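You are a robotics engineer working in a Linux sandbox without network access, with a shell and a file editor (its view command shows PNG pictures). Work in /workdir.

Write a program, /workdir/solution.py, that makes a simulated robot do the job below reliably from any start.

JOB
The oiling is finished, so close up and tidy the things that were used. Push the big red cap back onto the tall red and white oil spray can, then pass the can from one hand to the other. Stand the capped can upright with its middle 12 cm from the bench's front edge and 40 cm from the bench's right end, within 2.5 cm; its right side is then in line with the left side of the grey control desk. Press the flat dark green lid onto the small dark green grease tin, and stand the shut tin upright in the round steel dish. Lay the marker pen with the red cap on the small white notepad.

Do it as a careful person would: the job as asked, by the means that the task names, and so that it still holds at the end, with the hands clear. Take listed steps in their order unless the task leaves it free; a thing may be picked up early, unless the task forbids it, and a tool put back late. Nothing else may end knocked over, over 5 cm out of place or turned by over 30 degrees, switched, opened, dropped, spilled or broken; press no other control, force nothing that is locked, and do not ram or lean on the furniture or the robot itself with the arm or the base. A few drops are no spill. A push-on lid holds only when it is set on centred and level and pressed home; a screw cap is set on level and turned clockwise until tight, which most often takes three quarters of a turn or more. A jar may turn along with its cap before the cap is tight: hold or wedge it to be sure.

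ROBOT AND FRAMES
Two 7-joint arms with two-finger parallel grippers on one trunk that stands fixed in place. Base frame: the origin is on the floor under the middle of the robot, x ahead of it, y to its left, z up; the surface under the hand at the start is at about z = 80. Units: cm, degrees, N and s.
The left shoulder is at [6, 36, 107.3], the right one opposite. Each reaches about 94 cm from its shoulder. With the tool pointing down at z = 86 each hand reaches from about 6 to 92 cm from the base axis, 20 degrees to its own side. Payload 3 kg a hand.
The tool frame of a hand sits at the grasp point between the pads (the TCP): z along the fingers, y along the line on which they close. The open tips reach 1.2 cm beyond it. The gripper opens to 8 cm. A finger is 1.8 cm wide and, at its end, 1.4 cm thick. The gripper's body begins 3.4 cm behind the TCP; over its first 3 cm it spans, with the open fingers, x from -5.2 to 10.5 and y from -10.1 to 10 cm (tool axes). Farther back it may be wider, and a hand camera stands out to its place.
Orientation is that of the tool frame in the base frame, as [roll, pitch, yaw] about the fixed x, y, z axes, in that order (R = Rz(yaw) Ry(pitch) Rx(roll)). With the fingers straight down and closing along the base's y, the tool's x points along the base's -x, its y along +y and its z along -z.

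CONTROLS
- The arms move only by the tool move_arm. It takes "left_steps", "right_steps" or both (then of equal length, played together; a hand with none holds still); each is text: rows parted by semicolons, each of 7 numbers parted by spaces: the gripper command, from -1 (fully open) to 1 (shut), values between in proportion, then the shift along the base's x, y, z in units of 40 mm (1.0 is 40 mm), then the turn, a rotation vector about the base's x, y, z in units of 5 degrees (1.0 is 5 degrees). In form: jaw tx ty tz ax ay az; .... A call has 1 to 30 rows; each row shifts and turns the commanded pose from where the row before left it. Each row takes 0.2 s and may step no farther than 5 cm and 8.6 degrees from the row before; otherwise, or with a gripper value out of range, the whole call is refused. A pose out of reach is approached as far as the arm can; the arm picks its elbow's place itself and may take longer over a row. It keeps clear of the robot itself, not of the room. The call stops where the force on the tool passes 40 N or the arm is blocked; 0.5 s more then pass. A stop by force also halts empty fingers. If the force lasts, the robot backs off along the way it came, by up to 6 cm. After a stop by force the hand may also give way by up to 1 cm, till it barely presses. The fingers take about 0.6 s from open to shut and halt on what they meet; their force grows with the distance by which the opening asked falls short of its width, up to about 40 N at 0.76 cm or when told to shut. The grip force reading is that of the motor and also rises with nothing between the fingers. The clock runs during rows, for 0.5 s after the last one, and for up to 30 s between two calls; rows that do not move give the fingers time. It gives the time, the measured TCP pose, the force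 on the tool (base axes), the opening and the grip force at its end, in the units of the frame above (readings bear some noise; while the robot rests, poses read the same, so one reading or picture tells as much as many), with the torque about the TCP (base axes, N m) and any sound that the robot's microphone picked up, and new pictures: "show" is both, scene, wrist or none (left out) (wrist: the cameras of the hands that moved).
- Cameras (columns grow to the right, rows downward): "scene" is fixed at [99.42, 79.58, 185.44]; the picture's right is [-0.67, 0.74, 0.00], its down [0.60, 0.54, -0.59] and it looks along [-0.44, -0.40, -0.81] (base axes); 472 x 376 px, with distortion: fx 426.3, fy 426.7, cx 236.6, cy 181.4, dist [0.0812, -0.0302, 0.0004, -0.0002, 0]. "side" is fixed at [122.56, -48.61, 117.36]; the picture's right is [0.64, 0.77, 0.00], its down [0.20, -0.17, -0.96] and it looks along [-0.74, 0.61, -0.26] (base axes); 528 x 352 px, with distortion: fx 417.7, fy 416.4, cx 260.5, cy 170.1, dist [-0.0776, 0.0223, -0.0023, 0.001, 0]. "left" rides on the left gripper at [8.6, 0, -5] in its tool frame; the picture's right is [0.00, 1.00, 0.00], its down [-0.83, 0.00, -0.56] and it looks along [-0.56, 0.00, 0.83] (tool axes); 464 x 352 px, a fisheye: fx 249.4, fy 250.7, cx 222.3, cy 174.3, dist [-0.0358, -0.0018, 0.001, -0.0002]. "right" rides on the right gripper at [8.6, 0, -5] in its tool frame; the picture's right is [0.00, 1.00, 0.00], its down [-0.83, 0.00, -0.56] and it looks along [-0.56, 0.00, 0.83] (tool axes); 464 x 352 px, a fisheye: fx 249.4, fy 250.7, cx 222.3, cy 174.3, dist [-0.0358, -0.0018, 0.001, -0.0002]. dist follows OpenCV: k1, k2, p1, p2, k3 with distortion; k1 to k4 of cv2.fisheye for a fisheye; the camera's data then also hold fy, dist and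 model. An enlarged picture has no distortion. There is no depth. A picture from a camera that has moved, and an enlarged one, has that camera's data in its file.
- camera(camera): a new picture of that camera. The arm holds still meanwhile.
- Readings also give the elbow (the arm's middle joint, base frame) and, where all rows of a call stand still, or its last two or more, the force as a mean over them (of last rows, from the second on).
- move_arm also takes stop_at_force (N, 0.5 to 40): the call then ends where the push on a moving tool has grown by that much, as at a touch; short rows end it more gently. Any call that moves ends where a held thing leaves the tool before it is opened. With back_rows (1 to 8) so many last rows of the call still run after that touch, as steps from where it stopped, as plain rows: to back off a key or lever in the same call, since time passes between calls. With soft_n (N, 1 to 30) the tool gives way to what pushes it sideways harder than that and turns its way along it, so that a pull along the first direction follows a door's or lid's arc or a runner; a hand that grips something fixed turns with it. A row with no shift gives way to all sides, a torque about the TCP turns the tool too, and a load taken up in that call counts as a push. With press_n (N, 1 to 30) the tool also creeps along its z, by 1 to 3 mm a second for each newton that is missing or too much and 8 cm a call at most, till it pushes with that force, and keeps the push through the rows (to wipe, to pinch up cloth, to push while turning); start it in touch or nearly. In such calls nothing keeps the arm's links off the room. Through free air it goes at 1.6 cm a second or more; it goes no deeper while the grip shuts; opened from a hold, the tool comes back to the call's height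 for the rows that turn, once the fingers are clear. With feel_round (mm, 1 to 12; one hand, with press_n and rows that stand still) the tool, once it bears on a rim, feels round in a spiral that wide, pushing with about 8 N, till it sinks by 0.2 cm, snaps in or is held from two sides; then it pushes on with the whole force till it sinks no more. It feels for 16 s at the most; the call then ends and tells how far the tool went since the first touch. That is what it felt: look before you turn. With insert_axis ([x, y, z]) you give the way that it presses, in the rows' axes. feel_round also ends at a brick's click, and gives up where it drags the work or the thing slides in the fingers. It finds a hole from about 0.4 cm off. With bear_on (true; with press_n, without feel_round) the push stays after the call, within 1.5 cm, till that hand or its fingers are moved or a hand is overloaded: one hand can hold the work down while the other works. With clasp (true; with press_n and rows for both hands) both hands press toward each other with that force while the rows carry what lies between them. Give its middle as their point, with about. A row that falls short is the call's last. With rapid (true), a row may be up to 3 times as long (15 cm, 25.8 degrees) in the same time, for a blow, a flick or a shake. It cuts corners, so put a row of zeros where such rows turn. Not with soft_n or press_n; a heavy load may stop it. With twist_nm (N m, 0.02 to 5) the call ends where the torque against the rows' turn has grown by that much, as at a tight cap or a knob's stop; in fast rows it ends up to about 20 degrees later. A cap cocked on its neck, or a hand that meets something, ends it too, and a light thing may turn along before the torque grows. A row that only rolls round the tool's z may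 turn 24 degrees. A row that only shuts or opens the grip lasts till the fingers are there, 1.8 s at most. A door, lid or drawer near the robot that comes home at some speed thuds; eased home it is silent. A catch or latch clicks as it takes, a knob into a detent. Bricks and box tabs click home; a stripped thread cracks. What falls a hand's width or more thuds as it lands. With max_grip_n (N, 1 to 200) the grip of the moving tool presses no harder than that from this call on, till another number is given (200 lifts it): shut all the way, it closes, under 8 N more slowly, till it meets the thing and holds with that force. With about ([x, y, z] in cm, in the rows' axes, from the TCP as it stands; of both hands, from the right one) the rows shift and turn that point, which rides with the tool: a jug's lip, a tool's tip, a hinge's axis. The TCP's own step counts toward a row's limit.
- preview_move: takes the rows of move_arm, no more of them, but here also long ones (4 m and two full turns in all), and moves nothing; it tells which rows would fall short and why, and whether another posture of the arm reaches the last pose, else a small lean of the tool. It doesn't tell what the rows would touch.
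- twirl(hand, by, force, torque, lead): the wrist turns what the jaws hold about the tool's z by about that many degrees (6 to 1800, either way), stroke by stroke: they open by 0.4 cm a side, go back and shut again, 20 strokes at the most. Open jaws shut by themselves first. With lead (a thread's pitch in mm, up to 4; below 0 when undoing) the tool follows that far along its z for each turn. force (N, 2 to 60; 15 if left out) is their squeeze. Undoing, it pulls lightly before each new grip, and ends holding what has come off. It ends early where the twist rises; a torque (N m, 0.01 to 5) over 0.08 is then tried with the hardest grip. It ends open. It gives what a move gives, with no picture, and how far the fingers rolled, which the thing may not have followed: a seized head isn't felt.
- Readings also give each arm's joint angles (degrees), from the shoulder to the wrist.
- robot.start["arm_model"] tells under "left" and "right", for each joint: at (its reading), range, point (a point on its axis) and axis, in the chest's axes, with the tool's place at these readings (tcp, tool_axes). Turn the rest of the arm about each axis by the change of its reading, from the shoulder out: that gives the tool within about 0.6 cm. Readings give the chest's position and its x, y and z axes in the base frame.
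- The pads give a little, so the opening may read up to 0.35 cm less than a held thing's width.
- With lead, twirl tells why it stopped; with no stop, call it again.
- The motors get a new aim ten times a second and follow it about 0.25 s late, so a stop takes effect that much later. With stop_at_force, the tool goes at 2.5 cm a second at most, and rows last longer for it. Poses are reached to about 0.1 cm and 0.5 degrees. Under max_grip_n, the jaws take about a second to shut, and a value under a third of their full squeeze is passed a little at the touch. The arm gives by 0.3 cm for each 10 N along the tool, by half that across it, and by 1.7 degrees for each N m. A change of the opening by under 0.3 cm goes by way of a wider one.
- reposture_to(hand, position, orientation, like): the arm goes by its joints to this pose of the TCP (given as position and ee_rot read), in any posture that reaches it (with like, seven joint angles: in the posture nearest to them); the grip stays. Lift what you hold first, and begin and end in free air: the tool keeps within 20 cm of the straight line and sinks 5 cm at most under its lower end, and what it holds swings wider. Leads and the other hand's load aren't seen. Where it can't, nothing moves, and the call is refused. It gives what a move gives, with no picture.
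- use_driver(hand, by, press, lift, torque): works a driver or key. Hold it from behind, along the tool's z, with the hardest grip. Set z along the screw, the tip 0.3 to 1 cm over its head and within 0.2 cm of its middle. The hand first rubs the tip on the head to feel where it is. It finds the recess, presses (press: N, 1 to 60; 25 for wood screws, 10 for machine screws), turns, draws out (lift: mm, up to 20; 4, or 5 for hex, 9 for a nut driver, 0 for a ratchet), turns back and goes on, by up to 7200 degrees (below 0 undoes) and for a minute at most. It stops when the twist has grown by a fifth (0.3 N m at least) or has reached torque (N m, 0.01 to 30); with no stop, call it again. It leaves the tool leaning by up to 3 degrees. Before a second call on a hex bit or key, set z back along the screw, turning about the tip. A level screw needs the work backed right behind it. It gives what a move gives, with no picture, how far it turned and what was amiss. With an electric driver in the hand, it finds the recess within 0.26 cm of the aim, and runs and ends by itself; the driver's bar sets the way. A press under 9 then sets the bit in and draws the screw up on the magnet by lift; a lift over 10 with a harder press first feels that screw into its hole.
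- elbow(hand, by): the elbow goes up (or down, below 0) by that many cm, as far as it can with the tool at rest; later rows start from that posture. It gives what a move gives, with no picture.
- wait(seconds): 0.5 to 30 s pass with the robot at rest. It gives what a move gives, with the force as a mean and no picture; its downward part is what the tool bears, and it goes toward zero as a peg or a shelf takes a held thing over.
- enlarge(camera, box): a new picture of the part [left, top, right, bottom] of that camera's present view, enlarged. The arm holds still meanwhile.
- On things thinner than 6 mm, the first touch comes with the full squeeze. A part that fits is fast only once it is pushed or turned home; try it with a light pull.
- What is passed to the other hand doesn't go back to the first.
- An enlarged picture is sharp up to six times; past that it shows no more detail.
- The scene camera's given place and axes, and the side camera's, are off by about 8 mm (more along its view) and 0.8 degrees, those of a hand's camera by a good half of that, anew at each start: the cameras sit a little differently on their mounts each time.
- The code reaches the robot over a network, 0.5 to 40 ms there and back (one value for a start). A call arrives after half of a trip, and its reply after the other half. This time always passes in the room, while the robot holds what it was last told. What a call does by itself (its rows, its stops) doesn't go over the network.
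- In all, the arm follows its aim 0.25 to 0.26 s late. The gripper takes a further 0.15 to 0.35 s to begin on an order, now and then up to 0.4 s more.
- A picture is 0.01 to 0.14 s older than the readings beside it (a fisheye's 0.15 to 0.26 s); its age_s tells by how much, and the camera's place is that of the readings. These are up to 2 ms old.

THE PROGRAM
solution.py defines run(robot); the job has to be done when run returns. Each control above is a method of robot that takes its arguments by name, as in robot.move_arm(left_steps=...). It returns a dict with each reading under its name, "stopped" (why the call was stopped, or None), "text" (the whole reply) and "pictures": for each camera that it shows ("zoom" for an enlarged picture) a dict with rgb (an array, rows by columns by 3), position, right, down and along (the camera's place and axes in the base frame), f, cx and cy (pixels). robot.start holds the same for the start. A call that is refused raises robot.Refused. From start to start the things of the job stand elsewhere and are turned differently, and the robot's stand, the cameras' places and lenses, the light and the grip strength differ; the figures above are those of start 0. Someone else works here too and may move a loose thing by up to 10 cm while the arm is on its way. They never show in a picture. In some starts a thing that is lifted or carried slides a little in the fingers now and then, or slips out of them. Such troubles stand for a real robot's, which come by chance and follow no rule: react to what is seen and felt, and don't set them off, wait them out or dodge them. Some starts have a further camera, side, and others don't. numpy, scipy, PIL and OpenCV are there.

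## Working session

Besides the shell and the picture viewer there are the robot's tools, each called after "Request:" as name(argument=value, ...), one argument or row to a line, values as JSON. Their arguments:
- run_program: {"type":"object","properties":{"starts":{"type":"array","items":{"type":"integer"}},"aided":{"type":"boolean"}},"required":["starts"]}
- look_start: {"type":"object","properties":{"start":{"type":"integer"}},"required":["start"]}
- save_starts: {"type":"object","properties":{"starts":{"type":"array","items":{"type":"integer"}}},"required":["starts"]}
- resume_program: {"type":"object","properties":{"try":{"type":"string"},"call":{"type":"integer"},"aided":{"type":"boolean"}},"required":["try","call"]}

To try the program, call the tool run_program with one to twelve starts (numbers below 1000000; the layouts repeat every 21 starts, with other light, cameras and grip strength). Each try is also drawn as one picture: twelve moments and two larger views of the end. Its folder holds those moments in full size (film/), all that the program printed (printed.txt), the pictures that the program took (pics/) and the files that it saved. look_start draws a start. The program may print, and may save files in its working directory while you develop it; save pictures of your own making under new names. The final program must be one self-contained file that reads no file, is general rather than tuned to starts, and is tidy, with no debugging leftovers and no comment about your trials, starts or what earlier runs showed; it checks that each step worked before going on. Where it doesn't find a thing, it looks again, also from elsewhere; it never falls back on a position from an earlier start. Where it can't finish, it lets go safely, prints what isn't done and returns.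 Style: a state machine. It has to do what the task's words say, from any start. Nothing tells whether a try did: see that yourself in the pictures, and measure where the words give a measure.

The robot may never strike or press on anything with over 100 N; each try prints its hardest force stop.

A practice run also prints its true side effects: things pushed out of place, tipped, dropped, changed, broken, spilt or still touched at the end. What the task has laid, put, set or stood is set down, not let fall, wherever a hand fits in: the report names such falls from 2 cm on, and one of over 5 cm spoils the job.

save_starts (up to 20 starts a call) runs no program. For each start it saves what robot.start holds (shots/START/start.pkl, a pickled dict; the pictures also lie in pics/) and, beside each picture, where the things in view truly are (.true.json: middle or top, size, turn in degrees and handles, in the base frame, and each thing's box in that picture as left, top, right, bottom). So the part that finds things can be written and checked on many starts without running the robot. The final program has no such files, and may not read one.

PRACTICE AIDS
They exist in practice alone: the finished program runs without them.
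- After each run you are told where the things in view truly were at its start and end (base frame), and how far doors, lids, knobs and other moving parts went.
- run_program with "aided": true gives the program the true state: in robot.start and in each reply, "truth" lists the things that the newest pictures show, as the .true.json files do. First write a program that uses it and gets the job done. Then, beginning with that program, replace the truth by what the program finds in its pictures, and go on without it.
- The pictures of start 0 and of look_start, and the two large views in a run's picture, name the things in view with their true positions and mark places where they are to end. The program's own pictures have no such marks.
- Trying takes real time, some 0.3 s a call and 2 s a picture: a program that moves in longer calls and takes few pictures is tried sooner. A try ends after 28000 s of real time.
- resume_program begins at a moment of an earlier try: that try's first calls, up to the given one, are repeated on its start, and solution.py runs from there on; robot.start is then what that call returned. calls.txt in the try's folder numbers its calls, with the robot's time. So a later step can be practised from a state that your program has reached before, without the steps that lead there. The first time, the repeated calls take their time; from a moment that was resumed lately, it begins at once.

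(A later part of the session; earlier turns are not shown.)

```bash
cd /workdir && cat src/g_place.py
```

```text
# ------------------------------------------------- looking and handling

NAMES = ("dish", "pad", "cap", "can", "tin", "pen", "lid")      # one that is found may cover those after it
BASE_OF = {"cap": "can", "lid": "tin", "tin": "dish", "pen": "pad"}
SEAT_OF = {"cap": 13.05, "lid": 4.35, "tin": DISH_FLOOR, "pen": PAD_THICKNESS}      # over the base's foot
PERCH_OF = {"cap": 13.05, "lid": 4.85}          # the same, for one that has fallen onto its base
PERCH_CERTAINTY = {"cap": 0.3, "lid": 0.55}     # a cap can hang aslant on the nozzle, and then fits less well
NOWHERE = (math.inf, math.inf)
LOOK_ROUNDS = (((14, 14), (14, 38), (18, 58), (18, 82)),        # depth and length on the bench
               ((10, 26), (22, 48), (10, 70), (16, 98)),
               ((22, 6), (22, 28), (8, 48), (24, 68), (24, 90)))


class Workplace:
    """The two arms and what is known of the bench, with the ways to look at things and to handle them."""

    def __init__(self, robot):
        self.robot = robot
        self.left, self.right = self.arms = Arm(robot, "left"), Arm(robot, "right")
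        self.bench = None
        self.loose = list(NAMES)
        self.things = {}
        self.set_at = dict.fromkeys(NAMES, NOWHERE)
        self.missed_at = dict.fromkeys(NAMES, NOWHERE)

    def held(self):
        return [arm.load.name for arm in self.arms if arm.load]

    def solids(self, *without):
        things = [thing.solid() for name, thing in self.things.items() if name not in (*without, *self.held())]
        return things + self.bench.equipment()

    def floor_under(self, thing):
        dish, pad = self.things.get("dish"), self.things.get("pad")
        if thing.kind in ("dish", "pad") or thing.perched:
            return thing.floor
        if dish and thing.gap(dish.xy) < 0.75 * dish.size.radius:
            return BENCH + DISH_FLOOR
        if pad and pad.solid().distance(np.array([thing.x, thing.y, BENCH])) < 0:
            return BENCH + PAD_THICKNESS
        return BENCH

    def is_out_of_sight(self, name):
        """Whether the thing is in a hand, or under its cap or lid that has fallen onto it."""
        covered = [BASE_OF[top] for top, thing in self.things.items() if thing.perched and top not in self.held()]
        return name in self.held() + covered

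    # ---- looking

    def picture(self, arm, box):
        arm.rest(1)
        return View(self.robot.enlarge(camera=arm.side, box=box)["pictures"]["zoom"], arm)

    def look(self, arm):
        view = self.picture(arm, WIDE_BOX)
        view.hide_fingers()
        if arm.load:
            view.hide(arm.load.carried(arm.pose).hull(0.25))
        view.read_colours(self.bench, self.things.values())
        return view

    def measure_bench(self):
        """Finds the bench's corner, and where the hands' cameras really sit."""
        for x, y, z in ((59, -38, 114), (54, -46, 118), (62, -30, 122)):
            self.right.move(np.array([x, y, z, 0.0, 20.0]))
            view = self.picture(self.right, WIDE_BOX)
            self.bench = find_bench(view)
            if self.bench:
                break
        else:
            raise Setback("the bench's corner is not to be seen")
        for arm, lengths in ((self.right, (20, 8, 32)), (self.left, (94, 104, 84))):
            best = 0.0
            for length in lengths:
                self.travel(arm, np.r_[self.bench.to_base(4, length), BENCH + 22, 0, 40])
                shift, contrast = find_camera_shift(self.picture(arm, FINGER_BOX))
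                if contrast > best:
                    arm.camera_shift, best = shift, contrast
                if contrast > 0.25:
                    break
        self.bench = find_bench(view) or self.bench

    def look_round(self):
        """Finds all things anew, from above."""
        missing = self.loose
        for spots in LOOK_ROUNDS:
            views = []
            for depth, length in spots:
                point = np.r_[self.bench.to_base(depth, length), BENCH]
                arm = self.left if point[1] > 2 else self.right
                pose = plan_look(arm, point, self.solids())
                if pose is not None:
                    arm.opening = 8.0
                    self.travel(arm, pose)
                    views.append(self.look(arm))
            self.note_perched(views)
            missing = self.recognise(views, missing, self.find_fallen)
            if not missing:
                return
        raise Setback("not to be seen: " + ", ".join(missing))

    def look_again(self, arm, name):
        """Finds the thing anew from where the hand is; tells about how far it has moved.

        If it is not found, a look from above has to tell first whether it is still there.
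        """
        before = self.things[name]
        if self.recognise([self.look(arm)], [name], self.find) and before.gap(self.missed_at[name]) > 1.0:
            self.missed_at[name] = before.xy
            raise Setback(f"the {name} is not seen where it was")
        thing = self.things[name]
        return thing.gap(before.xy) + abs(math.radians(thing.turn_from(before))) * thing.size.length / 4

    def recognise(self, views, sought, find):
        """Takes from the views the places of the things sought, and of others that have plainly moved.

        Returns the names of those sought in vain.
        """
        missing = []
        for name in self.loose:
            if self.is_out_of_sight(name):
                continue
            known = self.things.get(name)
            if name in sought or (known and any(is_gone(view, known) for view in views)):
                unplaced = Thing(name, 0.0, 0.0, lying=name in ("pen", "pad"))
                thing, certainty = find(views, known) if known else self.find(views, unplaced)
                if certainty > (0.2 if known and thing.is_like(known) else 0.33 if name == "can" else 0.45):
                    self.things[name] = thing.pointing_as(known) if known else thing
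                elif name in sought:
                    missing.append(name)
            if name in self.things and name not in ("dish", "pad", *missing):
                for view in views:
                    view.hide_found(self.things[name])
        return missing

    def find(self, views, expected):
        """The thing as the view that shows it best has it, and how certain that is."""
        fits = [(*refine(view, expected), view) for view in views]
        if not expected.perched:
            fits += [(*fit, view) for view in views for fit in sightings(view, expected, self.bench)]
        thing, certainty, view = max(fits, key=lambda fit: fit[1], default=(expected, 0.0, None))
        floor = self.floor_under(thing)
        return on_floor(view, thing, floor) if view and floor != thing.floor else thing, certainty

    def find_fallen(self, views, expected):
        """The same, but it may have fallen off its base, or fallen over."""
        kind, upright = expected.kind, replace(expected, lying=False, upturned=False, floor=BENCH, slope=0.0)
        best = self.find(views, upright if expected.toppled else expected)
        if expected.perched and best[1] < PERCH_CERTAINTY[kind]:
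            best = self.find(views, upright)
        if best[1] < 0.8 and not best[0].perched and kind not in ("dish", "pad", "pen"):
            forms = ([replace(upright, lying=True)] * (kind != "lid")
                     + [replace(upright, upturned=True)] * (kind in ("cap", "lid", "tin")))
            toppled = max((self.find(views, form) for form in forms), key=lambda fit: fit[1])
            if toppled[1] > max(best[1] + 0.1, 0.62):
                best = toppled
        if kind in ("shut tin", "lid") and not best[0].upturned:
            return right_way_round(views, best[0]), best[1]
        return best

    def note_perched(self, views):
        """Notes a cap or lid that has fallen onto its base, which can then not be told by its own looks."""
        for name, height in PERCH_OF.items():
            base = self.things.get(BASE_OF[name])
            if base and name in self.loose and not base.toppled:
                perched = Thing(name, base.x, base.y, floor=base.floor + height)
                fits = [fit for view in views for fit in sightings(view, perched, self.bench)
                        if fit[0].gap(base.xy) < base.size.radius]
                perched, certainty = max(fits, key=lambda fit: fit[1], default=(perched, 0.0))
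                if certainty > PERCH_CERTAINTY[name] and (name == "cap" or has_label(views, perched)):
                    self.things[name] = perched

    # ---- handling

    def travel(self, arm, goal):
        other = self.left if arm is self.right else self.right
        if not other.load:
            self.park(other)
        *way, last = plan_route(arm, goal, self.solids(), self.bench)
        if last[2] < min(way[-1][2] - 1, BENCH + 20):
            arm.move(*way)
            arm.descend(last)
        else:
            arm.move(*way, last)

    def park(self, arm):
        if np.linalg.norm(arm.position - arm.home[:3]) > 3:
            arm.opening = 8.0
            arm.move(*plan_route(arm, arm.home, self.solids(), self.bench))
            arm.lift_elbow()

    def pick(self, name, plan):
        """Goes down to the thing, looking at it on the way, and grips it; returns the arm that holds it."""
        for _ in range(5):
            transfer, planned = plan(), self.things[name]
            if transfer.rating < LEAST_RATING:
                raise Setback(f"no hand gets at the {name}")
            arm, over = transfer.arm, max(planned.height - planned.grip, 0.0) + 2.2
            hold = Load(name, planned, transfer.pick, 0.0)
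            doubt = 1.0 if planned.perched else 0.0         # what hangs aslant is seen less exactly

            def grip():
                thing = self.things[name]
                return hold.pose_for(thing, hold.pose[3] + thing.turn_from(planned))

            arm.opening = transfer.opening
            self.travel(arm, raised(grip(), over + 3.5))
            if self.look_again(arm, name) < 1.2 + doubt:
                arm.descend(raised(grip(), over))
                if self.look_again(arm, name) < 0.5 + doubt:
                    break
        else:
            raise Setback(f"the {name} does not keep still")
        pose = grip()
        arm.settle(raised(pose, over), 0.15)
        if arm.feel(-over * UP, 5.0, pace=0.35):
            if arm.position[2] > pose[2] + min(0.8, planned.height / 2):
                arm.missed_aims.append(pose)
                raise Setback(f"the hand met something on its way to the {name}")
            pose = at_height(pose, arm.position[2] + 0.2)
        arm.settle(pose, 0.15)
        self.close(arm, name, self.things[name])
        return arm

    def close(self, arm, name, thing):
        arm.set_opening(0.0)
        if abs(arm.width - 2 * thing.size.radius) > 0.5:
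            raise Setback(f"the fingers missed the {name}")
        arm.load = Load(name, thing, arm.pose, arm.width)
        arm.snapped = False
        self.set_at[name] = NOWHERE

    def let_go(self, arm, opening):
        arm.load = None
        arm.set_opening(opening)

    def lower(self, arm, floor):
        """Lowers what the arm holds till it rests, at about that height, and lets go of it."""
        load = arm.load
        if not arm.feel((floor - 1.0 - load.carried(arm.pose).floor) * UP, 3.0, pace=0.25):
            raise Setback(f"the {load.name} met nothing to rest on")
        thing = load.carried(arm.pose)
        if thing.floor > floor + load.play + 0.5:
            raise Setback(f"the {load.name} met something on its way down")
        self.let_go(arm, opening_for(thing, 1.2 if thing.size.radius < 3 else 2.2))
        self.things[load.name] = replace(thing, floor=floor, slope=0.0)
        self.set_at[load.name] = thing.xy

    def rise(self, arm, name):
        """Takes the open hand up and off the thing, and looks whether it stays as it was left."""
        thing = self.things[name]
        arm.move(at_height(arm.pose, thing.floor + thing.height + 5.5), pace=2.0)
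        self.look_again(arm, name)

    def set_down(self, arm, floor):
        name = arm.load.name
        self.lower(arm, floor)
        self.rise(arm, name)

    def put(self, arm, target):
        """Carries what the arm holds to a free place and sets it down there."""
        place = plan_place(arm, target, self.solids())
        self.travel(arm, at_height(place, arm.load.height_over(target.floor + CARRY_HEIGHT)))
        self.set_down(arm, target.floor)
```

```bash
cd /workdir && cat src/d_plan.py
```

```text
# ----------------------------------------------------------------- planning

GOOD_RATING = 0.6
FAIR_RATING = 0.2
LEAST_RATING = -1.5
SIDE_GRIP = 7.8                 # how far over its foot the can is taken from the side
CARRY_HEIGHT = 0.6              # a load goes low, so that it does not fall far if it slips
TURN_HEIGHT = 4.0               # how far over the bench a toppled thing is turned
LOOK_DISTANCE = 42.0
PITCHES = np.array([0.0, 8, -8, 16, -16, 26, -26])
BENDS = np.mgrid[-16:17:2.0, -16:17:2.0].reshape(2, -1).T       # to the side, after one and two thirds of a way
TURN_SHARES = ((1 / 3, 2 / 3), (0.0, 0.2), (0.8, 1.0))          # of the hand's turn, by then: evenly, late, early


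@dataclass
class Load:
    """What a hand holds: the thing as it was picked up, and the hand's pose then."""
    name: str
    thing: Thing
    pose: np.ndarray
    width: float

    @property
    def offset(self):
        """How far the thing's middle lies ahead of the TCP; across, the fingers centre it."""
        return (self.thing.xy - self.pose[:2]) @ heading(self.pose[3])[:2]

    def carried(self, pose):
        """The thing, with the hand at that pose."""
        change = pose - self.pose
        return self.thing.at(pose[:3] + self.offset * heading(pose[3]),
                             yaw=self.thing.yaw + change[3], floor=self.thing.floor + change[2])

    def pose_for(self, target, yaw):
        """The pose of that yaw which puts the thing's middle and foot at the target's."""
        xy = target.xy - self.offset * heading(yaw)[:2]
        return np.array([*xy, self.pose[2] + target.floor - self.thing.floor, yaw, self.pose[4]])

    @property
    def play(self):
        """How far it could slide down in the fingers and still be held."""
        return self.thing.floor + self.thing.height - self.pose[2] + 1.2

    def foot(self):
        """Points round its foot, slid down as far as it can, in the tool frame."""
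        return (self.carried(self.pose).footprint() - self.play * UP - self.pose[:3]) @ tool_axes(self.pose)

    def height_over(self, level):
        """The height of the TCP at which it clears that level, even if it slides."""
        return level + self.thing.height + 1.2


@dataclass
class Transfer:
    rating: float
    arm: Arm
    pick: np.ndarray
    opening: float


def opening_for(thing, spare=2.2):
    return min(8.0, 2 * thing.size.radius + spare)


def rate(room, slack):
    """About the room in cm, less for joints near their stops; an overlap counts double, more than 1 cm for little."""
    rating = np.interp(room, [-50, 0, 1, 3], [-100, 0, 1, 1.5]) - 0.05 * np.clip(14 - slack, 0, None)
    return np.where(slack > 3, rating, -99.0)


def rate_grips(arm, poses, solids, opening):
    """Rates poses by the room there and on the way down."""
    room, slack = arm.survey(np.stack([poses, raised(poses, 5.0)]), solids, opening)
    rating = rate(room.min(0), slack.min(0)) - 0.001 * np.abs(poses[..., 3] + 25 * arm.outward)
    for aim in arm.missed_aims:
        rating -= 0.7 * (np.linalg.norm((poses - aim) * [1, 1, 0, 0.15, 0], axis=-1) < 5)
    return rating


def grips(thing, yaws, pitches, ahead=0.0):
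    """Poses [pitch, yaw] that hold the thing, that far ahead of its middle, with the fingertips just off its floor."""
    tips = 1.2 * np.cos(np.radians(pitches)) + 0.9 * np.abs(np.sin(np.radians(pitches)))
    heights = thing.floor + np.maximum(thing.grip, tips + 0.15)
    return np.array([[[*(thing.xy + ahead * heading(yaw)[:2]), z, yaw, pitch] for yaw in yaws]
                     for z, pitch in zip(heights, pitches)])


def place_yaws(arm, target):
    """Yaws of the hand that put a thing down as target, and what each loses by laying it askew."""
    if not target.lying:
        return arm.yaws, 0.0
    yaws = wrapped(target.yaw, 180) + np.arange(-270.0, 271.0, 15.0)
    return yaws, np.minimum((wrapped(yaws - target.yaw, 180) / 40) ** 2, 1.2)


def swing_cost(turn, pitch):
    """What a turn of the hand loses; a tilted one that turns far swings its wrist out of reach."""
    return 0.001 * np.abs(turn) + 0.0007 * np.abs(pitch) * np.clip(np.abs(turn) - 120, 0, None)


def plan_transfer(arms, thing, target, solids, place_solids=None, steepest=16):
    """The best hand and grip to take a thing and put it down as target, tilted as before."""
    pitches = PITCHES[np.abs(PITCHES) <= steepest]
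    off_centre = 0.5 if thing.size.squat or not thing.lying else 3.5
    ways = [(2.2, 0.0), (1.0, 0.0), (1.0, off_centre), (1.0, -off_centre)]
    put_down, best = {}, None
    for arm in arms:
        yaws, askew = place_yaws(arm, target)
        places = grips(target, yaws, pitches)
        put_down[arm] = yaws, rate_grips(arm, places, place_solids or solids, opening_for(thing, 1.2)) - askew
    for spare, ahead in ways:
        for arm in arms:
            yaws = wrapped(thing.yaw, 180) + np.array([-180.0, 0.0, 180.0]) if thing.lying else arm.yaws
            picks = grips(thing, yaws, pitches, ahead)
            end_yaws, ends = put_down[arm]
            onward = (ends[:, None] - swing_cost(end_yaws - yaws[:, None], pitches[:, None, None])).max(2)
            both = np.array([rate_grips(arm, picks, solids, opening_for(thing, spare)), onward])
            rating = (0.8 * both.min(0) + 0.2 * both.max(0) - 0.025 * np.abs(picks[..., 4])
                      - 0.25 * (2.2 - spare) - 0.2 * bool(ahead))
            if best is None or rating.max() > best.rating:
                best = Transfer(rating.max(), arm, picks.reshape(-1, 5)[rating.argmax()], opening_for(thing, spare))
        if best.rating > GOOD_RATING:
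            break
    return best


def plan_place(arm, target, solids):
    """The best pose in which the arm puts down what it holds as target."""
    yaws, askew = place_yaws(arm, target)
    poses = np.array([arm.load.pose_for(target, yaw) for yaw in yaws])
    rating = rate_grips(arm, poses, solids, opening_for(target, 1.2)) - askew
    if rating.max() < LEAST_RATING:
        arm.missed_aims.append(arm.load.pose)
        raise Setback(f"the {arm.side} hand does not get to the place for the {arm.load.name}")
    return poses[(rating - swing_cost(yaws - arm.pose[3], arm.pose[4])).argmax()]


def plan_side_grip(arm, xy, solids):
    """The rating and pose of the best grip from the side on a can that stands at xy."""
    yaws = np.arange(-130.0, -49.0, 10.0)
    poses = np.array([[[*(xy + back * heading(yaw)[:2]), BENCH + SIDE_GRIP, yaw, 90.0] for yaw in yaws]
                      for back in (0.5, 7.0)])
    room, slack = arm.survey(poses, solids)
    rating = rate(room.min(0), slack.min(0)) - 0.004 * np.abs(yaws + 90)
    return rating.max(), poses[0, rating.argmax()]


def turning_grips(arm, thing, solids):
    """Poses [pitch, yaw] that hold a toppled thing so that it can be turned over, and their ratings."""
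    ahead = thing.size.length / 2 - thing.size.turn_grip if thing.lying else 0.0
    yaws = wrapped(thing.yaw) + np.array([-180.0, 180.0]) if thing.lying else arm.yaws
    picks = grips(thing, yaws, np.array([0.0, -12, -24] if thing.size.squat else [thing.slope]), ahead)
    return picks, rate_grips(arm, picks, solids, opening_for(thing))


def plan_turn(arms, thing, spots, solids):
    """The best hand and grip to take a toppled thing and turn it over."""
    transfers = []
    for arm in arms:
        for picks, pick_up in zip(*turning_grips(arm, thing, solids)):
            put_down, _, _ = plan_turned_place(arm, thing, picks[0, 4], spots, solids)
            transfers.append(Transfer(min(pick_up.max(), put_down), arm, picks[pick_up.argmax()], opening_for(thing)))
    return max(transfers, key=lambda transfer: transfer.rating)


def plan_turned_place(arm, thing, pitch, spots, solids):
    """The rating, and the poses before and after the turn, for the best spot to set down a thing taken at that pitch.

    A squat thing needs less than a quarter turn: let go, it settles by itself.  The flat lid has to be turned past
    its edge, and the hand that holds it so does not get right down to the bench.
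    """
    if thing.lying:
        turn, height = 65 if thing.size.squat else 90 - thing.slope, thing.size.turn_grip
    else:
        turn, height = (114, SIDE_GRIP) if thing.kind == "lid" else (80, thing.size.radius)
    after = np.array([[*spot.xy, BENCH + height, arm.outward * yaw, pitch + turn]
                      for spot in spots for yaw in (70, 90, 110)])
    before = raised(after, TURN_HEIGHT) * [1, 1, 1, 0, 0] + [0, 0, 0, arm.outward * 40, pitch]
    midway = (before + raised(after, TURN_HEIGHT)) / 2
    room, slack = arm.survey(np.stack([before, midway, after, *retreat(after)]), solids)
    rating = rate(room.min(0), slack.min(0)) - 0.01 * np.linalg.norm(after[:, :2] - thing.xy, axis=1)
    return rating.max(), before[rating.argmax()], after[rating.argmax()]


def plan_look(arm, point, solids):
    """A pose whose camera looks down at the point, as steeply as it can; None if there is none."""
    poses = np.array([[0, 0, 0, yaw, pitch] for yaw in range(-60, 61, 15) for pitch in (26, 18, 10, 0, -10)], float)
    poses[:, :3] = point - tool_axes(poses) @ (CAMERA_PLACE + LOOK_DISTANCE * CAMERA_LOOK)
    room, slack = arm.survey(poses, solids)
    rating = np.where((room > 3) & (slack > 6), poses[:, 4] - 0.2 * np.abs(poses[:, 3]), -np.inf)
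    return poses[rating.argmax()] if np.isfinite(rating.max()) else None


def along_way(values):
    """The values at 25 points of a way, from those at its four corners."""
    return np.interp(np.linspace(0, 3, 25), range(4), values)


def bent_paths(start, goal, bends, turn_shares=TURN_SHARES[0]):
    """For each pair of bends, 25 points or poses from the start to the goal; every eighth is a corner."""
    swerve = np.array([along_way([0, *bend, 0]) for bend in bends])
    paths = np.tile(np.linspace(start, goal, 25), (len(bends), 1, 1))
    paths[..., :2] += swerve[..., None] * unit(goal[:2] - start[:2])[::-1] * [-1, 1]
    paths[..., 3:] = start[3:] + along_way([0, *turn_shares, 1])[:, None] * (goal - start)[3:]
    return paths


def path_risks(paths, thing, solids, bench):
    """For each path, its length weighted by how ill the thing would fare if it fell there."""
    middles = (paths[:, 1:, :2] + paths[:, :-1, :2]) / 2
    feet = np.pad(middles, ((0, 0), (0, 0), (0, 1)), constant_values=BENCH)
    on_things = np.max([ramp(replace(solid, hollow=False).distance(feet) - thing.size.radius, 1.5, 0.8)
                        * min(1.0, (solid.top - BENCH) * max(thing.height, 4) / 20) for solid in solids], 0)
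    off_work_area = ramp(np.abs(bench.to_bench(middles)[0] - 16), 10.5, 12.5)
    return ((0.1 + on_things + 5 * off_work_area) * np.linalg.norm(np.diff(paths[..., :2], axis=1), axis=2)).sum(1)


def plan_route(arm, goal, solids, bench):
    """The corners of a way to the goal that clears everything.

    An empty hand goes up, across and down.  A load goes round other things, and rises only where it has to.
    """
    start, load = arm.pose, arm.load
    near = np.linalg.norm((goal - start)[:2]) < 3 and np.abs((goal - start)[3:]).max() < 10
    if load:
        heights = load.height_over(BENCH + CARRY_HEIGHT) + np.r_[0:7:1.0, 7:28:1.5]
    else:
        heights = (max(start[2], goal[2]) if near else BENCH + 21) + np.r_[0:27:2.0]
    if load and not near:
        safest = path_risks(bent_paths(start, goal, BENDS), load.thing, solids, bench).argsort()[:4]
        bends = np.vstack([[0, 0], BENDS[safest], np.outer([4, -4, 8, -8, 13, -13], [1, 1])])
        timings = TURN_SHARES if abs(goal[3] - start[3]) > 20 else TURN_SHARES[:1]
        paths = np.vstack([bent_paths(start, goal, bends, shares) for shares in timings])
    else:
        paths = np.linspace(start, goal, 25)[None]
    poses = np.repeat(paths[:, None], len(heights), 1)
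    poses[..., 2] = heights[:, None]

    def survey(poses):
        return arm.survey(poses, solids, max(arm.opening, arm.width), load)

    room, slack = survey(poses)
    ends, _ = survey(np.array([poses[0, 0, 0], at_height(goal, max(heights[0], goal[2]))]))
    wanted = np.minimum(2.2, np.linspace(*ends.clip(0.6), 25) + np.hanning(25) * 6)
    shortfall = np.maximum.accumulate(np.maximum(wanted - room, 0)[:, ::-1], 1)[:, ::-1] ** 2
    levels = (shortfall + (0.03 if load else 0.005) * heights[:, None]).argmin(1)
    needed = heights[levels]
    if not load:
        return [at_height(pose, max(pose[2], needed.max())) for pose in (start, goal)] + [goal]

    needed[:, [0, -1]] = np.maximum(needed[:, [0, -1]], [start[2], goal[2]])
    stairs = np.minimum(np.maximum.accumulate(needed, 1)[:, 1:], np.maximum.accumulate(needed[:, ::-1], 1)[:, :0:-1])
    exposure = ((stairs - heights[0] + 1) * np.linalg.norm(np.diff(paths[..., :2], axis=1), axis=2)).sum(1)
    strained = np.take_along_axis(slack, levels[:, None], 1).min((1, 2)) < 3
    roundabout = np.arange(len(paths)) > 0
    best = (np.take_along_axis(shortfall, levels[:, None], 1).max((1, 2)) + 0.003 * exposure + 0.005 * roundabout
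            + 0.02 * path_risks(paths, load.thing, solids, bench) + 5 * strained * (1 + roundabout)).argmin()

    corners, before = [], start[2]
    for k, height in enumerate(stairs[best]):
        if abs(height - before) > 0.05 or (k in (8, 16) and roundabout[best]):
            corners += [at_height(paths[best, k], before), at_height(paths[best, k], height)]
        before = height
    return [*corners, at_height(goal, before), goal]
```

```bash
cd /workdir && cat src/e_view.py src/f_find.py
```

```text
# ----------------------------------------------------------------- pictures

WIDE_BOX = [75, 25, 375, 325]
FINGER_BOX = [90, 200, 355, 351]
CLOSE_BOX = [120, 130, 330, 340]


def climb(score, start, steps, rounds=5):
    """Searches round the start on ever finer grids; returns the best point and its score."""
    best = np.array(start, float)
    ticks = [np.unique(np.arange(-2, 3) * step) for step in np.broadcast_to(steps, best.shape)]
    grid = np.stack(np.meshgrid(*ticks), -1).reshape(-1, len(best))
    for _ in range(rounds):
        scores = score(best + grid)
        best, grid = best + grid[scores.argmax()], grid / 2
    return best, float(scores.max())


def sample(image, pixels, border=cv2.BORDER_REPLICATE):
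    """The image's values at pixels of any shape."""
    flat = pixels.reshape(-1, 2).astype(np.float32)
    rows = np.pad(flat, ((0, -len(flat) % 1024), (0, 0))).reshape(-1, 1024, 2)
    values = cv2.remap(image, rows, None, cv2.INTER_LINEAR, borderMode=border).reshape(-1, *image.shape[2:])
    return values[:len(flat)].reshape(pixels.shape[:-1] + image.shape[2:])


def blurred(image, sigma):
    return cv2.GaussianBlur(image, (0, 0), sigma)


def slopes(image):
    return cv2.Sobel(image, -1, 1, 0) / 8, cv2.Sobel(image, -1, 0, 1) / 8


class View:
    """An enlarged picture of a hand's camera."""

    def __init__(self, picture, arm):
        self.arm, self.tcp, self.tool, self.width = arm, arm.position, arm.axes, arm.width
        self.given_place = np.array(picture["position"], float)
        self.axes = np.column_stack([picture["right"], picture["down"], picture["along"]])
        self.f, self.centre = picture["f"], np.array([picture["cx"], picture["cy"]])
        self.rgb = picture["rgb"].astype(np.float32)
        self.shade = np.log(self.rgb + 30)
        self.open = np.ones(self.rgb.shape[:2], np.float32)
        self.colours, self.edges, self.taken = {}, {}, []

    @property
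    def eye(self):
        return self.given_place + self.tool @ self.arm.camera_shift

    def project(self, points):
        seen = (points - self.eye) @ self.axes
        return seen[..., :2] / np.maximum(seen[..., 2:], 0.1) * self.f + self.centre

    def trace(self, points, tangents):
        """Pixels of points on lines, the lines' normals there, and the tangents' lengths in pixels."""
        pixels = self.project(points)
        along = (self.project(points + 0.01 * tangents) - pixels) * 100
        return pixels, unit(along[..., ::-1] * [1, -1]), np.linalg.norm(along, axis=-1)

    def hide(self, points):
        """Leaves the part of the picture that the points span out of all searches."""
        hull = cv2.convexHull(np.clip(self.project(points), -2000, 2000).astype(np.int32))
        cv2.fillConvexPoly(self.open, hull, 0.0)

    def hide_found(self, thing):
        """Nothing else is to be sought behind the thing, or in its place."""
        self.hide(thing.hull(0.1))
        self.taken.append(thing.solid())

    def hide_fingers(self):
        for side in (-1, 1):
            corners = [[x, side * (self.width / 2 + y), z] for x in (-1.0, 1.0)
                       for y, z in ((-0.1, 1.45), (1.6, 1.45), (-0.1, -3.4), (4.5, -3.4))]
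            self.hide(self.tcp + corners @ self.tool.T)

    def overlooks(self, xy):
        """Whether it looks down on that place steeply enough to tell what is there."""
        return np.linalg.norm(xy - self.eye[:2], axis=-1) < 2 * (self.eye[2] - BENCH)

    def shows(self, pixels):
        return sample(self.open, pixels, cv2.BORDER_CONSTANT)

    def step(self, points, tangents, image):
        """How much the image rises across the lines, to their left as the picture shows them."""
        pixels, normals, _ = self.trace(points, tangents)
        return sample(image, pixels + normals) - sample(image, pixels - normals), pixels

    def edge(self, pixels, normals, sigma):
        """Squared contrast across the normals and along them, at that blur."""
        if sigma not in self.edges:
            dx, dy = slopes(blurred(self.shade, 0.9))
            self.edges[sigma] = blurred(np.dstack([(dx * dx).mean(2), (dx * dy).mean(2), (dy * dy).mean(2)]), sigma)
        xx, xy, yy = np.moveaxis(sample(self.edges[sigma], pixels), -1, 0)
        nx, ny = normals[..., 0], normals[..., 1]
        across = np.maximum(xx * nx * nx + 2 * xy * nx * ny + yy * ny * ny, 0)
        return across, xx + yy - across

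    def read_colours(self, bench, things):
        """Maps how red, green and so on each pixel is, with the bare bench top as the grey."""
        xy = bench.to_base(*np.mgrid[1:WORK_DEPTH - 2, 1:WORK_LENGTH]).reshape(-1, 2)
        points = np.column_stack([xy, np.full(len(xy), BENCH)])
        for thing in things:
            points = points[replace(thing.solid(), hollow=False).distance(points) > 1.5]
        pixels = self.project(points)
        pixels = pixels[self.shows(pixels) > 0.99]
        grey = np.percentile(sample(self.rgb, pixels) if len(pixels) > 15 else self.rgb.reshape(-1, 3), 55, axis=0)
        r, g, b = np.moveaxis(blurred(self.rgb, 1.0) / grey, -1, 0)
        light = (r + g + b) / 3
        red, green, yellow = ((r - g) / (light + 0.1), (g - (r + b) / 2) / (light + 0.1),
                              (np.minimum(r, g) - b) / (light + 0.1))
        grey = ramp(np.abs(red), 0.25, 0.12) * ramp(np.abs(yellow), 0.14, 0.08)
        greenish = ramp(green, 0.45, 0.3) * ramp(red, 0.1, 0.03)
        reddish = ramp(red, 0.12, 0.35) * ramp(yellow, 0.3, 0.15)
        self.colours = {
            "red": reddish,
            "bright red": reddish * ramp(r, 0.6, 0.8),
            "deep red": reddish * ramp(r, 0.85, 0.65),
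            "red band": cv2.dilate(reddish, np.ones((5, 5))),
            "green": greenish * ramp(green, 0.02, 0.055) * ramp(light, 0.95, 0.8),
            "dark": greenish * ramp(green, -0.02, 0.03) * ramp(light, 0.7, 0.5),
            "dark band": cv2.dilate(ramp(light, 0.8, 0.6), np.ones((5, 5))),
            "cream": ramp(yellow, 0.05, 0.12) * ramp(yellow, 0.6, 0.45) * ramp(light, 0.25, 0.5),
            "white": grey * (0.6 * ramp(light, 0.55, 0.8) + 0.4 * ramp(light, 0.98, 1.12)),
            "light": grey * ramp(light, 0.6, 0.78),
            "pale": grey * ramp(light, 0.35, 0.55),
        }


def find_camera_shift(view):
    """By how much the camera sits off its given place, from where it sees the dark finger pads."""
    gap = view.width / 2
    corners = np.array([[0.88, gap, 1.34], [0.88, gap + 0.9, 1.34], [0.88, gap + 0.9, -0.58],
                        [0.88, gap + 0.82, -0.58], [-0.88, gap + 0.82, -0.58], [-0.88, gap, -0.58], [-0.88, gap, 0.2]])
    lines = [(np.linspace(corners[k], corners[k + 1], 10)[2:-2], corners[k + 1] - corners[k]) for k in (0, 1, 3, 4, 5)]
    points = np.vstack([line * [1, side, 1] for line, _ in lines for side in (1, -1)])
    tangents = np.repeat([way * [side, 1, side] for _, way in lines for side in (1, -1)], 6, axis=0)
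    points = view.eye + (points - CAMERA_PLACE) @ view.tool.T
    grey = view.shade.mean(2)

    def score(shifts, image):
        rise, _ = view.step(points - (shifts @ view.tool.T)[:, None], tangents @ view.tool.T, image)
        return rise.mean(1)

    coarse, fine = blurred(grey, 4.0), blurred(grey, 1.2)
    ticks = np.arange(-1.6, 1.61, 0.1)
    shifts = np.stack(np.meshgrid(ticks, ticks, ticks), -1).reshape(-1, 3)
    return climb(lambda shifts: score(shifts, fine), shifts[score(shifts, coarse).argmax()], 0.05)


# ----------------------------------------------------- finding the things

@dataclass(frozen=True)
class Looks:
    """How a round thing looks; places are measured along its axis, from its foot."""
    rings: tuple                # place, radius, the way that end faces (0: seen from all sides)
    sides: tuple = ()           # from, to, radius
    side_colours: tuple = ()    # place, colour
    face_colours: tuple = ()    # place, radius, the way it faces, colour


CAN_SIDE = ((0.7, "red band"), (7.0, "pale"), (11.0, "pale"))
LOOKS = {
    "can": Looks(((0.0, 3.1, -1), (12.88, 3.17, 1), (14.45, 1.22, 1)), ((0.3, 13.0, 3.17),), CAN_SIDE,
                 ((13.8, 2.5, 1, "pale"),)),
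    "capped can": Looks(((0.0, 3.1, -1), (17.4, 3.1, 1)), ((0.3, 17.0, 3.2),),
                        CAN_SIDE + ((14.0, "red"), (16.5, "red")), ((17.6, 2.6, 1, "red"),)),
    "cap": Looks(((0.0, 3.18, -1), (4.45, 3.1, 1)), ((0.2, 4.0, 3.16),), ((0.8, "red"), (3.5, "red")),
                 ((4.55, 1.0, 1, "red"), (4.55, 2.6, 1, "bright red"), (0.0, 2.6, -1, "deep red"))),
    "tin": Looks(((0.0, 2.24, -1), (5.0, 2.19, 1)), ((0.2, 5.0, 2.19),), ((0.8, "dark"), (4.2, "dark")),
                 ((5.0, 0.6, 1, "cream"), (4.8, 1.3, 1, "cream"), (0.0, 1.6, -1, "green"))),
    "shut tin": Looks(((0.0, 2.24, -1), (5.25, 2.29, 1)), ((0.2, 4.3, 2.19),), ((0.8, "dark"), (4.0, "dark")),
                      ((5.25, 1.9, 1, "green"), (0.0, 1.6, -1, "green"))),
    "lid": Looks(((0.0, 2.32, -1), (0.85, 2.31, 1)), (), (),
                 ((0.9, 1.9, 1, "green"), (0.6, 1.3, -1, "light"), (0.0, 2.25, -1, "dark band"))),
    "pen": Looks(((0.0, 0.8, -1), (13.5, 0.8, 1)), ((0.0, 8.5, 0.8), (8.7, 13.3, 0.9)),
                 ((0.4, "red"), (2.0, "white"), (7.0, "white"), (9.5, "red"), (11.0, "red"), (12.5, "red"))),
    "dish": Looks(((3.6, 7.4, 0), (2.1, 6.05, 0))),
}


def round_frame(thing, spots, eye):
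    """Foot, axis, and two ways across the axis (toward the eye and aside), for spots [x, y, yaw, slope]."""
    foot = np.column_stack([spots[:, :2], np.full(len(spots), thing.floor)])
    axis = np.tile(UP, (len(spots), 1))
    if thing.upturned:
        foot, axis = foot + thing.size.length * UP, -axis
    if thing.lying:
        turn, slope = np.radians(spots[:, 2:].T)
        axis = np.column_stack([np.cos(turn) * np.cos(slope), np.sin(turn) * np.cos(slope), np.sin(slope)])
        half = thing.size.length / 2 * axis
        foot = foot + (thing.size.radius + np.abs(half[:, 2:])) * UP - half
    height = ((eye - foot) * axis).sum(1, keepdims=True)
    toward = eye - foot - height * axis
    reach = np.linalg.norm(toward, axis=1, keepdims=True) + 1e-9
    return (foot[:, None], axis[:, None], (toward / reach)[:, None], np.cross(axis, toward / reach)[:, None],
            height, reach)


def pad_points(thing, spots, u, v):
    turn = np.radians(spots[:, 2:3])
    c, s = np.cos(turn), np.sin(turn)
    u, v = u * thing.size.length / 2, v * thing.size.radius
    return np.dstack([spots[:, :1] + c * u - s * v, spots[:, 1:2] + s * u + c * v,
                      0 * c * u + thing.floor + PAD_THICKNESS])


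def outline(thing, spots, eye):
    """Points on the edges that the eye would see of the thing at each spot, with tangents and weights."""
    if thing.kind == "pad":
        long, short = np.linspace(-0.9, 0.9, 12), np.linspace(-0.85, 0.85, 8)
        u, v = np.r_[long, long, np.repeat([-1, 1], 8)], np.r_[np.repeat([-1, 1], 12), short, short]
        points = pad_points(thing, spots, u, v)
        tangents = pad_points(thing, spots, u + (abs(v) == 1) / 6, v + (abs(u) == 1) / 4) - points
        return points, tangents, np.ones(points.shape[:2])
    foot, axis, toward, aside, height, reach = round_frame(thing, spots, eye)
    looks, parts = LOOKS[thing.kind], []
    turn = np.linspace(0, 2 * np.pi, 28, endpoint=False)[:, None]
    out, round_ = np.cos(turn) * toward + np.sin(turn) * aside, np.cos(turn) * aside - np.sin(turn) * toward
    for place, radius, facing in looks.rings:
        face_seen, side_seen = facing * (height - place) > 0, np.cos(turn.T) * reach > radius
        weight = np.where(face_seen & side_seen, 0.3, face_seen | side_seen | (facing == 0))
        parts.append((foot + place * axis + radius * out, radius * turn[1] * round_, weight))
    for start, end, radius in looks.sides:
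        cos = np.minimum(radius / reach, 1)[..., None]
        places = np.linspace(start, end, 15)[1::2, None]
        for way in (-1, 1):
            points = foot + places * axis + radius * (cos * toward + way * np.sqrt(1 - cos ** 2) * aside)
            parts.append((points, 0 * points + axis * (end - start) / 7, np.tile(reach > 1.2 * radius, 7)))
    return tuple(np.hstack(part) for part in zip(*parts))


def patches(thing, spots, eye):
    """Points on the thing at each spot, by colour, each weighted by how squarely the eye sees it."""
    if thing.kind == "pad":
        u, v = np.mgrid[-0.9:0.91:0.3, -0.85:0.86:0.425].reshape(2, -1)
        return [("white", pad_points(thing, spots, u, v), np.ones((len(spots), len(u))))]
    foot, axis, toward, aside, _, _ = round_frame(thing, spots, eye)
    looks, found = LOOKS[thing.kind], []

    def outward(turns):
        return np.cos(turns)[:, None] * toward + np.sin(turns)[:, None] * aside

    for place, colour in looks.side_colours:
        normals = outward(np.radians([-40, -20, 0, 20, 40]))
        found.append((colour, foot + place * axis + 0.95 * thing.size.radius * normals, normals))
    for place, radius, facing, colour in looks.face_colours:
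        colour = "red" if thing.lying and "red" in colour else colour       # only light from above tells the shades
        found.append((colour, foot + place * axis + radius * outward(np.arange(8) * np.pi / 4), facing * axis))
    return [(colour, points, (unit(eye - points) * normals).sum(-1).clip(0)) for colour, points, normals in found]


def colour_match(view, thing, spots):
    """For each spot, how well the worst and the average of the thing's colours agree with the picture."""
    sums, weights = {}, {}
    for colour, points, weight in patches(thing, spots, view.eye):
        if weight.any():
            pixels = view.project(points)
            weight = weight * view.shows(pixels)
            sums[colour] = sums.get(colour, 0) + (sample(view.colours[colour], pixels) * weight).sum(1)
            weights[colour] = weights.get(colour, 0) + weight.sum(1)
    if not sums:
        return np.ones(len(spots))
    shares = np.array([(sums[colour] + 0.3) / (weights[colour] + 0.5) for colour in sums])
    return np.sqrt(shares.min(0) * shares.mean(0))


def edge_match(view, thing, spots, sigma):
    """For each spot: the share of the outline that lies on edges, their contrast, and the share in view."""
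    points, tangents, weight = outline(thing, spots, view.eye)
    pixels, normals, length = view.trace(points, tangents)
    whole = (weight * length).sum(1) + 1e-6
    weight = weight * length * view.shows(pixels)
    seen = weight.sum(1) + 1e-6
    across, along = view.edge(pixels, normals, sigma)
    support = ((across - along) / (across + along + 1.2e-4) * weight).sum(1) / seen
    return support, (np.maximum(across - along, 0) ** 0.3 * weight).sum(1) / seen, seen / whole


def search_spots(view, thing, bench):
    """Spots all over the part of the work area that the view shows."""
    step = 0.8 if thing.lying else np.clip(7 * (view.eye[2] - thing.floor - thing.height) / view.f, 0.4, 0.8)
    xy = bench.to_base(*np.mgrid[-2:WORK_DEPTH + 1:step, 0:WORK_LENGTH:step]).reshape(-1, 2)
    pixels = view.project(np.column_stack([xy, np.full(len(xy), thing.floor + thing.height / 2)]))
    xy = xy[((pixels > -20) & (pixels < np.add(view.open.shape[::-1], 20))).all(1) & view.overlooks(xy)]
    for solid in view.taken:
        xy = xy[solid.distance(np.pad(xy, ((0, 0), (0, 1)), constant_values=thing.floor)) > thing.size.radius / 2]
    yaws = np.arange(0, 180 if thing.kind == "pad" else 360, 12.0) if thing.lying else [0.0]
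    return np.hstack([np.repeat(xy, len(yaws), 0), np.tile([[yaw, thing.slope] for yaw in yaws], (len(xy), 1))])


def refine(view, thing):
    """Fits the outline to the picture, starting from where the thing is; returns it and a certainty."""
    spot, free = thing.spot, np.array([1, 1, 12 * thing.lying, 16 * (thing.lying and "can" in thing.kind)])
    for sigma, step, rounds in ((2.5, 0.3, 2), (0.8, 0.1, 3)):
        spot, _ = climb(lambda spots: edge_match(view, thing, spots, sigma)[1], spot, step * free, rounds)
    support, _, seen = edge_match(view, thing, spot[None], 0.8)
    certainty = max(support[0], 0) * colour_match(view, thing, spot[None])[0] * ramp(seen[0], 0.1, 0.8)
    return thing.at(spot, yaw=float(spot[2]), slope=float(spot[3])), float(certainty)


def is_gone(view, thing):
    """Whether the view shows the thing's place, but no such thing there."""
    _, _, seen = edge_match(view, thing, thing.spot[None], 0.8)
    return view.overlooks(thing.xy) and seen[0] > 0.7 and refine(view, thing)[1] < 0.2


def sightings(view, thing, bench):
    """The best few fits of such a thing in the view, each with its certainty."""
    spots = search_spots(view, thing, bench)
    if not len(spots):
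        return []
    colour = colour_match(view, thing, spots)
    keep = np.argsort(-colour)[:1500 if thing.lying else 5000]
    keep = keep[colour[keep] > 0.3]
    if not len(keep):
        return []
    spots = spots[keep]
    support, _, seen = edge_match(view, thing, spots, 2.5)
    score, found = colour[keep] * (support + 0.3) * ramp(seen, 0.2, 0.6), []
    least = max(0.6 * score.max(), 0.15)
    while len(found) < 3 and score.max() > least:
        spot = spots[score.argmax()]
        found.append(refine(view, thing.at(spot, yaw=spot[2])))
        score[np.linalg.norm(spots[:, :2] - spot[:2], axis=1) < 2] = 0
    return found


def on_floor(view, thing, floor):
    """The thing fitted anew, along the same line of sight but resting at another height."""
    drop = view.eye[2] - thing.height / 2
    xy = view.eye[:2] + (thing.xy - view.eye[:2]) * (drop - floor) / (drop - thing.floor)
    return refine(view, thing.at(xy, floor=floor))[0]


def has_label(views, thing):
    """Whether there is print on the thing's top, as on the lid but not under the tin; None if no view faces it."""
    u, v = np.mgrid[-0.9:0.91:0.1, -0.9:0.91:0.1].reshape(2, -1, 1)
    answer, best = None, 0.45
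    for view in views:
        foot, axis, toward, aside, _, _ = round_frame(thing, thing.spot[None], view.eye)
        top = foot + thing.size.length * axis
        pixels = view.project(top + u * toward + v * aside)
        facing = (unit(view.eye - top) * axis).sum() * view.shows(pixels).min()
        if facing > best:
            grey = view.shade.mean(2)
            detail = sample(grey - blurred(grey, 0.4 * view.f / np.linalg.norm(view.eye - top)), pixels)
            answer, best = bool(np.percentile(detail, 95) - np.median(detail) > 0.11), facing
    return answer


def right_way_round(views, thing):
    """The lid or shut tin, turned round if its label is not at the end that was taken for its top."""
    other = replace(thing, yaw=thing.yaw + 180) if thing.lying else replace(thing, upturned=True)
    return other if has_label(views, other) or has_label(views, thing) is False else thing


def find_lid_offset(view, lid, tin):
    """The shift that brings the held lid right over the tin, or None if the picture does not tell.

    The tin's brown inside shows as a crescent between its rim and the lid's lower edge.
    """
    brown = blurred(view.shade[..., 0] - view.shade[..., 1], 1.5)
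    toward = math.degrees(math.atan2(view.eye[1] - lid.y, view.eye[0] - lid.x))
    outward = np.array([heading(toward + turn) for turn in range(-60, 61, 3)])

    def fit(thing, height, radius, sign):
        def score(spots):
            centres = np.column_stack([spots, np.full(len(spots), height)])
            return sign * view.step(centres[:, None] + radius * outward, np.cross(UP, outward), brown)[0].mean(1)

        spots = thing.xy + np.mgrid[-0.6:0.61:0.04, -0.6:0.61:0.04].reshape(2, -1).T
        return climb(score, spots[score(spots).argmax()], 0.02, 3)

    edge, edge_contrast = fit(lid, lid.floor, 2.33, -1)
    rim, rim_contrast = fit(tin, tin.floor + tin.height, 2.2, 1)
    return rim - edge if edge_contrast > 0.018 and rim_contrast > 0.025 else None


def find_bench(view):
    """The bench's front right corner, as the two edges where its top ends against darker things."""
    run = np.arange(1.0, 27.0, 1.4)
    grey = blurred(view.shade.mean(2), 1.5)

    def score(corners):
        turn = np.radians(corners[:, 2:])
        inward = np.dstack([np.cos(turn), np.sin(turn), 0 * turn])
        leftward = np.cross(UP, inward)
        corner = np.pad(corners[:, None, :2], ((0, 0), (0, 0), (0, 1)), constant_values=BENCH)
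        rises = [np.tanh(view.step(corner + run[:, None] * way, sign * way, grey)[0] / 0.1).mean(1)
                 for way, sign in ((leftward, -1), (inward, 1))]
        return np.minimum(*rises) + 0.3 * np.maximum(*rises)

    corners = np.mgrid[34:66:0.5, -64:-24:0.5, -6:7:2.0].reshape(3, -1).T
    corner, quality = climb(score, corners[score(corners).argmax()], [0.2, 0.2, 0.6])
    return Bench(*corner) if quality > 0.7 else None
```

Request:
run_program(
  starts=[1,2],
  aided=true,
)

```text
start 1: the program ran to its end; ended at 316 s after 200 calls; force stops 0; side effects: lubricant/cap is still touched; picture: runs/053_start1/film.png
truly, at the start (base frame, cm): penetrating oil can middle [76.2, 18.0, 88.1], turned -90.0 degrees; front of the bench top [68.2, 30.0, 80.0], turned -90.0 degrees; grease tin middle [74.0, -4.4, 82.5], turned 156.0 degrees; parts dish top [63.3, 11.2, 81.4], turned -98.0 degrees; marker pen middle [78.0, -26.0, 80.9], turned -90.0 degrees; pad of test records middle [61.7, -21.4, 80.4], turned 86.0 degrees; grease tin lid middle [77.0, -12.0, 80.5], turned -90.0 degrees; steel parts dish middle [63.3, 11.2, 82.1], turned -98.0 degrees; lid middle [75.0, 30.0, 82.3], turned -90.0 degrees; tray of finished cylinders middle [89.2, -25.5, 80.6], turned -90.0 degrees; end cap middle [91.5, -25.6, 82.9], turned -50.0 degrees
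truly, at the end (base frame, cm): penetrating oil can middle [66.3, -10.2, 92.3], turned -150.0 degrees; front of the bench top [68.2, 30.0, 80.0], turned -90.0 degrees; grease tin middle [74.0, -4.4, 82.5], turned 156.0 degrees; parts dish top [63.3, 11.2, 81.4], turned -98.0 degrees; marker pen middle [78.0, -26.0, 80.9], turned -90.0 degrees; pad of test records middle [61.7, -21.4, 80.4], turned 86.0 degrees; lid middle [66.3, -10.2, 99.5], turned -135.0 degrees; steel parts dish middle [63.3, 11.2, 82.1], turned -98.0 degrees; grease tin lid middle [68.2, -36.0, 80.5], turned -165.0 degrees; end cap middle [91.7, -20.6, 82.9], turned -90.0 degrees; finished cylinder middle [91.7, -20.6, 81.5], turned -90.0 degrees; tray of finished cylinders middle [89.2, -25.5, 80.6], turned -90.0 degrees; end cap middle [91.5, -25.6, 82.9], turned -50.0 degrees; finished cylinder middle [91.5, -25.6, 81.5], turned -50.0 degrees; end cap middle [91.7, -30.6, 82.9], turned -10.0 degrees; finished cylinder middle [91.7, -30.6, 81.5], turned -10.0 degrees
truly, parts that move: upper coils slides from 0 (shut) to 8 (open) mm: 0 at the start, 0 to 0 on the way, 0 at the end; spring feeder slide slides from 0 (shut) to 66 (open) mm: 0 at the start, 0 to 0 on the way, 0 at the end
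gentle off -0.01 (0) t3.6 w6.56 F-0.5 -> w6.53 F-0.7 || 
gentle off 0.29 (2) t2.7 w6.56 F-3.7 -> w6.52 F-3.6 || 
gentle off -0.27 (2) t2.4 w6.56 F3.0 -> w6.53 F3.7 || 
gentle off 0.51 (3) t2.7 w6.56 F-5.8 -> w6.51 F-5.4 || 
soft off -0.00 (4) t4.5 w6.56 F-0.7 -> w6.52 F-0.3 || 
soft off 0.31 (2) t4.5 w6.55 F-0.4 -> w6.50 F-0.4 || 
soft off -0.26 (5) t4.6 w6.54 F0.9 -> w6.52 F0.7 || 
soft off 0.53 (2) t5.1 w6.52 F-0.3 -> w6.54 F-0.4 || 
fast off 0.01 (0) t1.6 w6.52 F-0.5 -> w6.52 F-0.7 || 
fast off 0.34 (3) t1.4 w6.51 F-3.5 -> w6.51 F-3.6 || 
fast off -0.30 (3) t1.6 w6.49 F2.9 -> w6.49 F2.9 || 
fast off 0.59 (4) t1.6 w6.53 F-5.6 -> w6.53 F-5.7 ||

start 2: the program ran to its end; ended at 376 s after 237 calls; force stops 0; side effects: lubricant/cap is still touched; picture: runs/053_start2/film.png
truly, at the start (base frame, cm): penetrating oil can middle [74.3, 24.3, 88.1], turned -111.0 degrees; front of the bench top [63.2, 40.0, 80.0], turned -90.0 degrees; grease tin middle [73.7, 5.7, 82.5], turned -139.0 degrees; parts dish top [60.8, 14.9, 81.4], turned -178.0 degrees; marker pen middle [73.0, -16.0, 80.9], turned -90.0 degrees; pad of test records middle [64.1, -16.6, 80.4], turned -111.0 degrees; grease tin lid middle [72.0, -2.0, 80.5], turned -90.0 degrees; end cap middle [86.5, -15.6, 82.9], turned -50.0 degrees; end cap middle [86.7, -10.6, 82.9], turned -90.0 degrees; end cap middle [86.7, -20.6, 82.9], turned -10.0 degrees; tray of finished cylinders middle [84.2, -15.5, 80.6], turned -90.0 degrees; finished cylinder middle [86.5, -15.6, 81.5], turned -50.0 degrees; finished cylinder middle [86.7, -10.6, 81.5], turned -90.0 degrees; finished cylinder middle [86.7, -20.6, 81.5], turned -10.0 degrees; lid middle [70.0, 40.0, 82.3], turned -90.0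 degrees; reject tray middle [84.2, -32.0, 80.6], turned -90.0 degrees
truly, at the end (base frame, cm): penetrating oil can middle [61.4, -0.1, 89.0], turned 159.0 degrees; front of the bench top [63.2, 40.0, 80.0], turned -90.0 degrees; grease tin middle [73.7, 5.7, 82.5], turned -139.0 degrees; parts dish top [60.8, 14.9, 81.4], turned -178.0 degrees; marker pen middle [73.0, -16.0, 80.9], turned -90.0 degrees; pad of test records middle [64.1, -16.6, 80.4], turned -111.0 degrees; lid middle [61.3, -0.1, 96.2], turned 173.0 degrees; steel parts dish middle [60.8, 14.9, 82.1], turned -178.0 degrees; end cap middle [86.7, -10.6, 82.9], turned -90.0 degrees; finished cylinder middle [86.7, -10.6, 81.5], turned -90.0 degrees; tray of finished cylinders middle [84.2, -15.5, 80.6], turned -90.0 degrees; end cap middle [86.5, -15.6, 82.9], turned -50.0 degrees; grease tin lid middle [56.9, -29.2, 80.5], turned -136.0 degrees; finished cylinder middle [86.5, -15.6, 81.5], turned -50.0 degrees; end cap middle [86.7, -20.6, 82.9], turned -10.0 degrees; finished cylinder middle [86.7, -20.6, 81.5], turned -10.0 degrees
truly, parts that move: spring feeder slide slides from 0 (shut) to 66 (open) mm: 0 at the start, 0 to 0 on the way, 0 at the end; upper coils slides from 0 (shut) to 8 (open) mm: 0 at the start, 0 to 0 on the way, 0 at the end
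cap_can: the cap slipped out of the left hand
   at call 64
gentle off -0.03 (0) t2.4 w6.52 F0.6 -> w6.52 F0.4 || 
gentle off 0.28 (2) t1.9 w6.56 F-2.8 -> w6.49 F-2.7 || 
gentle off -0.26 (2) t1.9 w6.52 F3.3 -> w6.49 F2.9 || 
gentle off 0.55 (3) t2.8 w6.50 F-2.8 -> w6.49 F-2.5 pop|| press 10 dz -0.12  press 20 dz -0.61 snap after Fz 15.9 -13.9  
soft off -0.04 (3) t4.7 w6.51 F0.0 -> w6.50 F-0.4 || 
soft off 0.32 (3) t4.5 w6.50 F-0.8 -> w6.52 F-0.9 || 
soft off -0.26 (1) t4.3 w6.52 F0.7 -> w6.51 F0.7 || 
soft off 0.56 (4) t4.7 w6.52 F-1.1 -> w6.50 F0.4 || 
fast off -0.01 (0) t1.8 w6.50 F-0.3 -> w6.50 F0.1 || 
fast off 0.26 (1) t1.9 w6.52 F-2.7 -> w6.52 F-3.0 || 
fast off -0.34 (5) t1.8 w6.49 F3.5 -> w6.49 F3.5 || 
fast off 0.59 (4) t1.8 w6.57 F-1.8 -> w6.57 F-1.9 pop|| press 10 dz -0.30  press 20 dz -0.70 snap after Fz 16.2 -13.4
```

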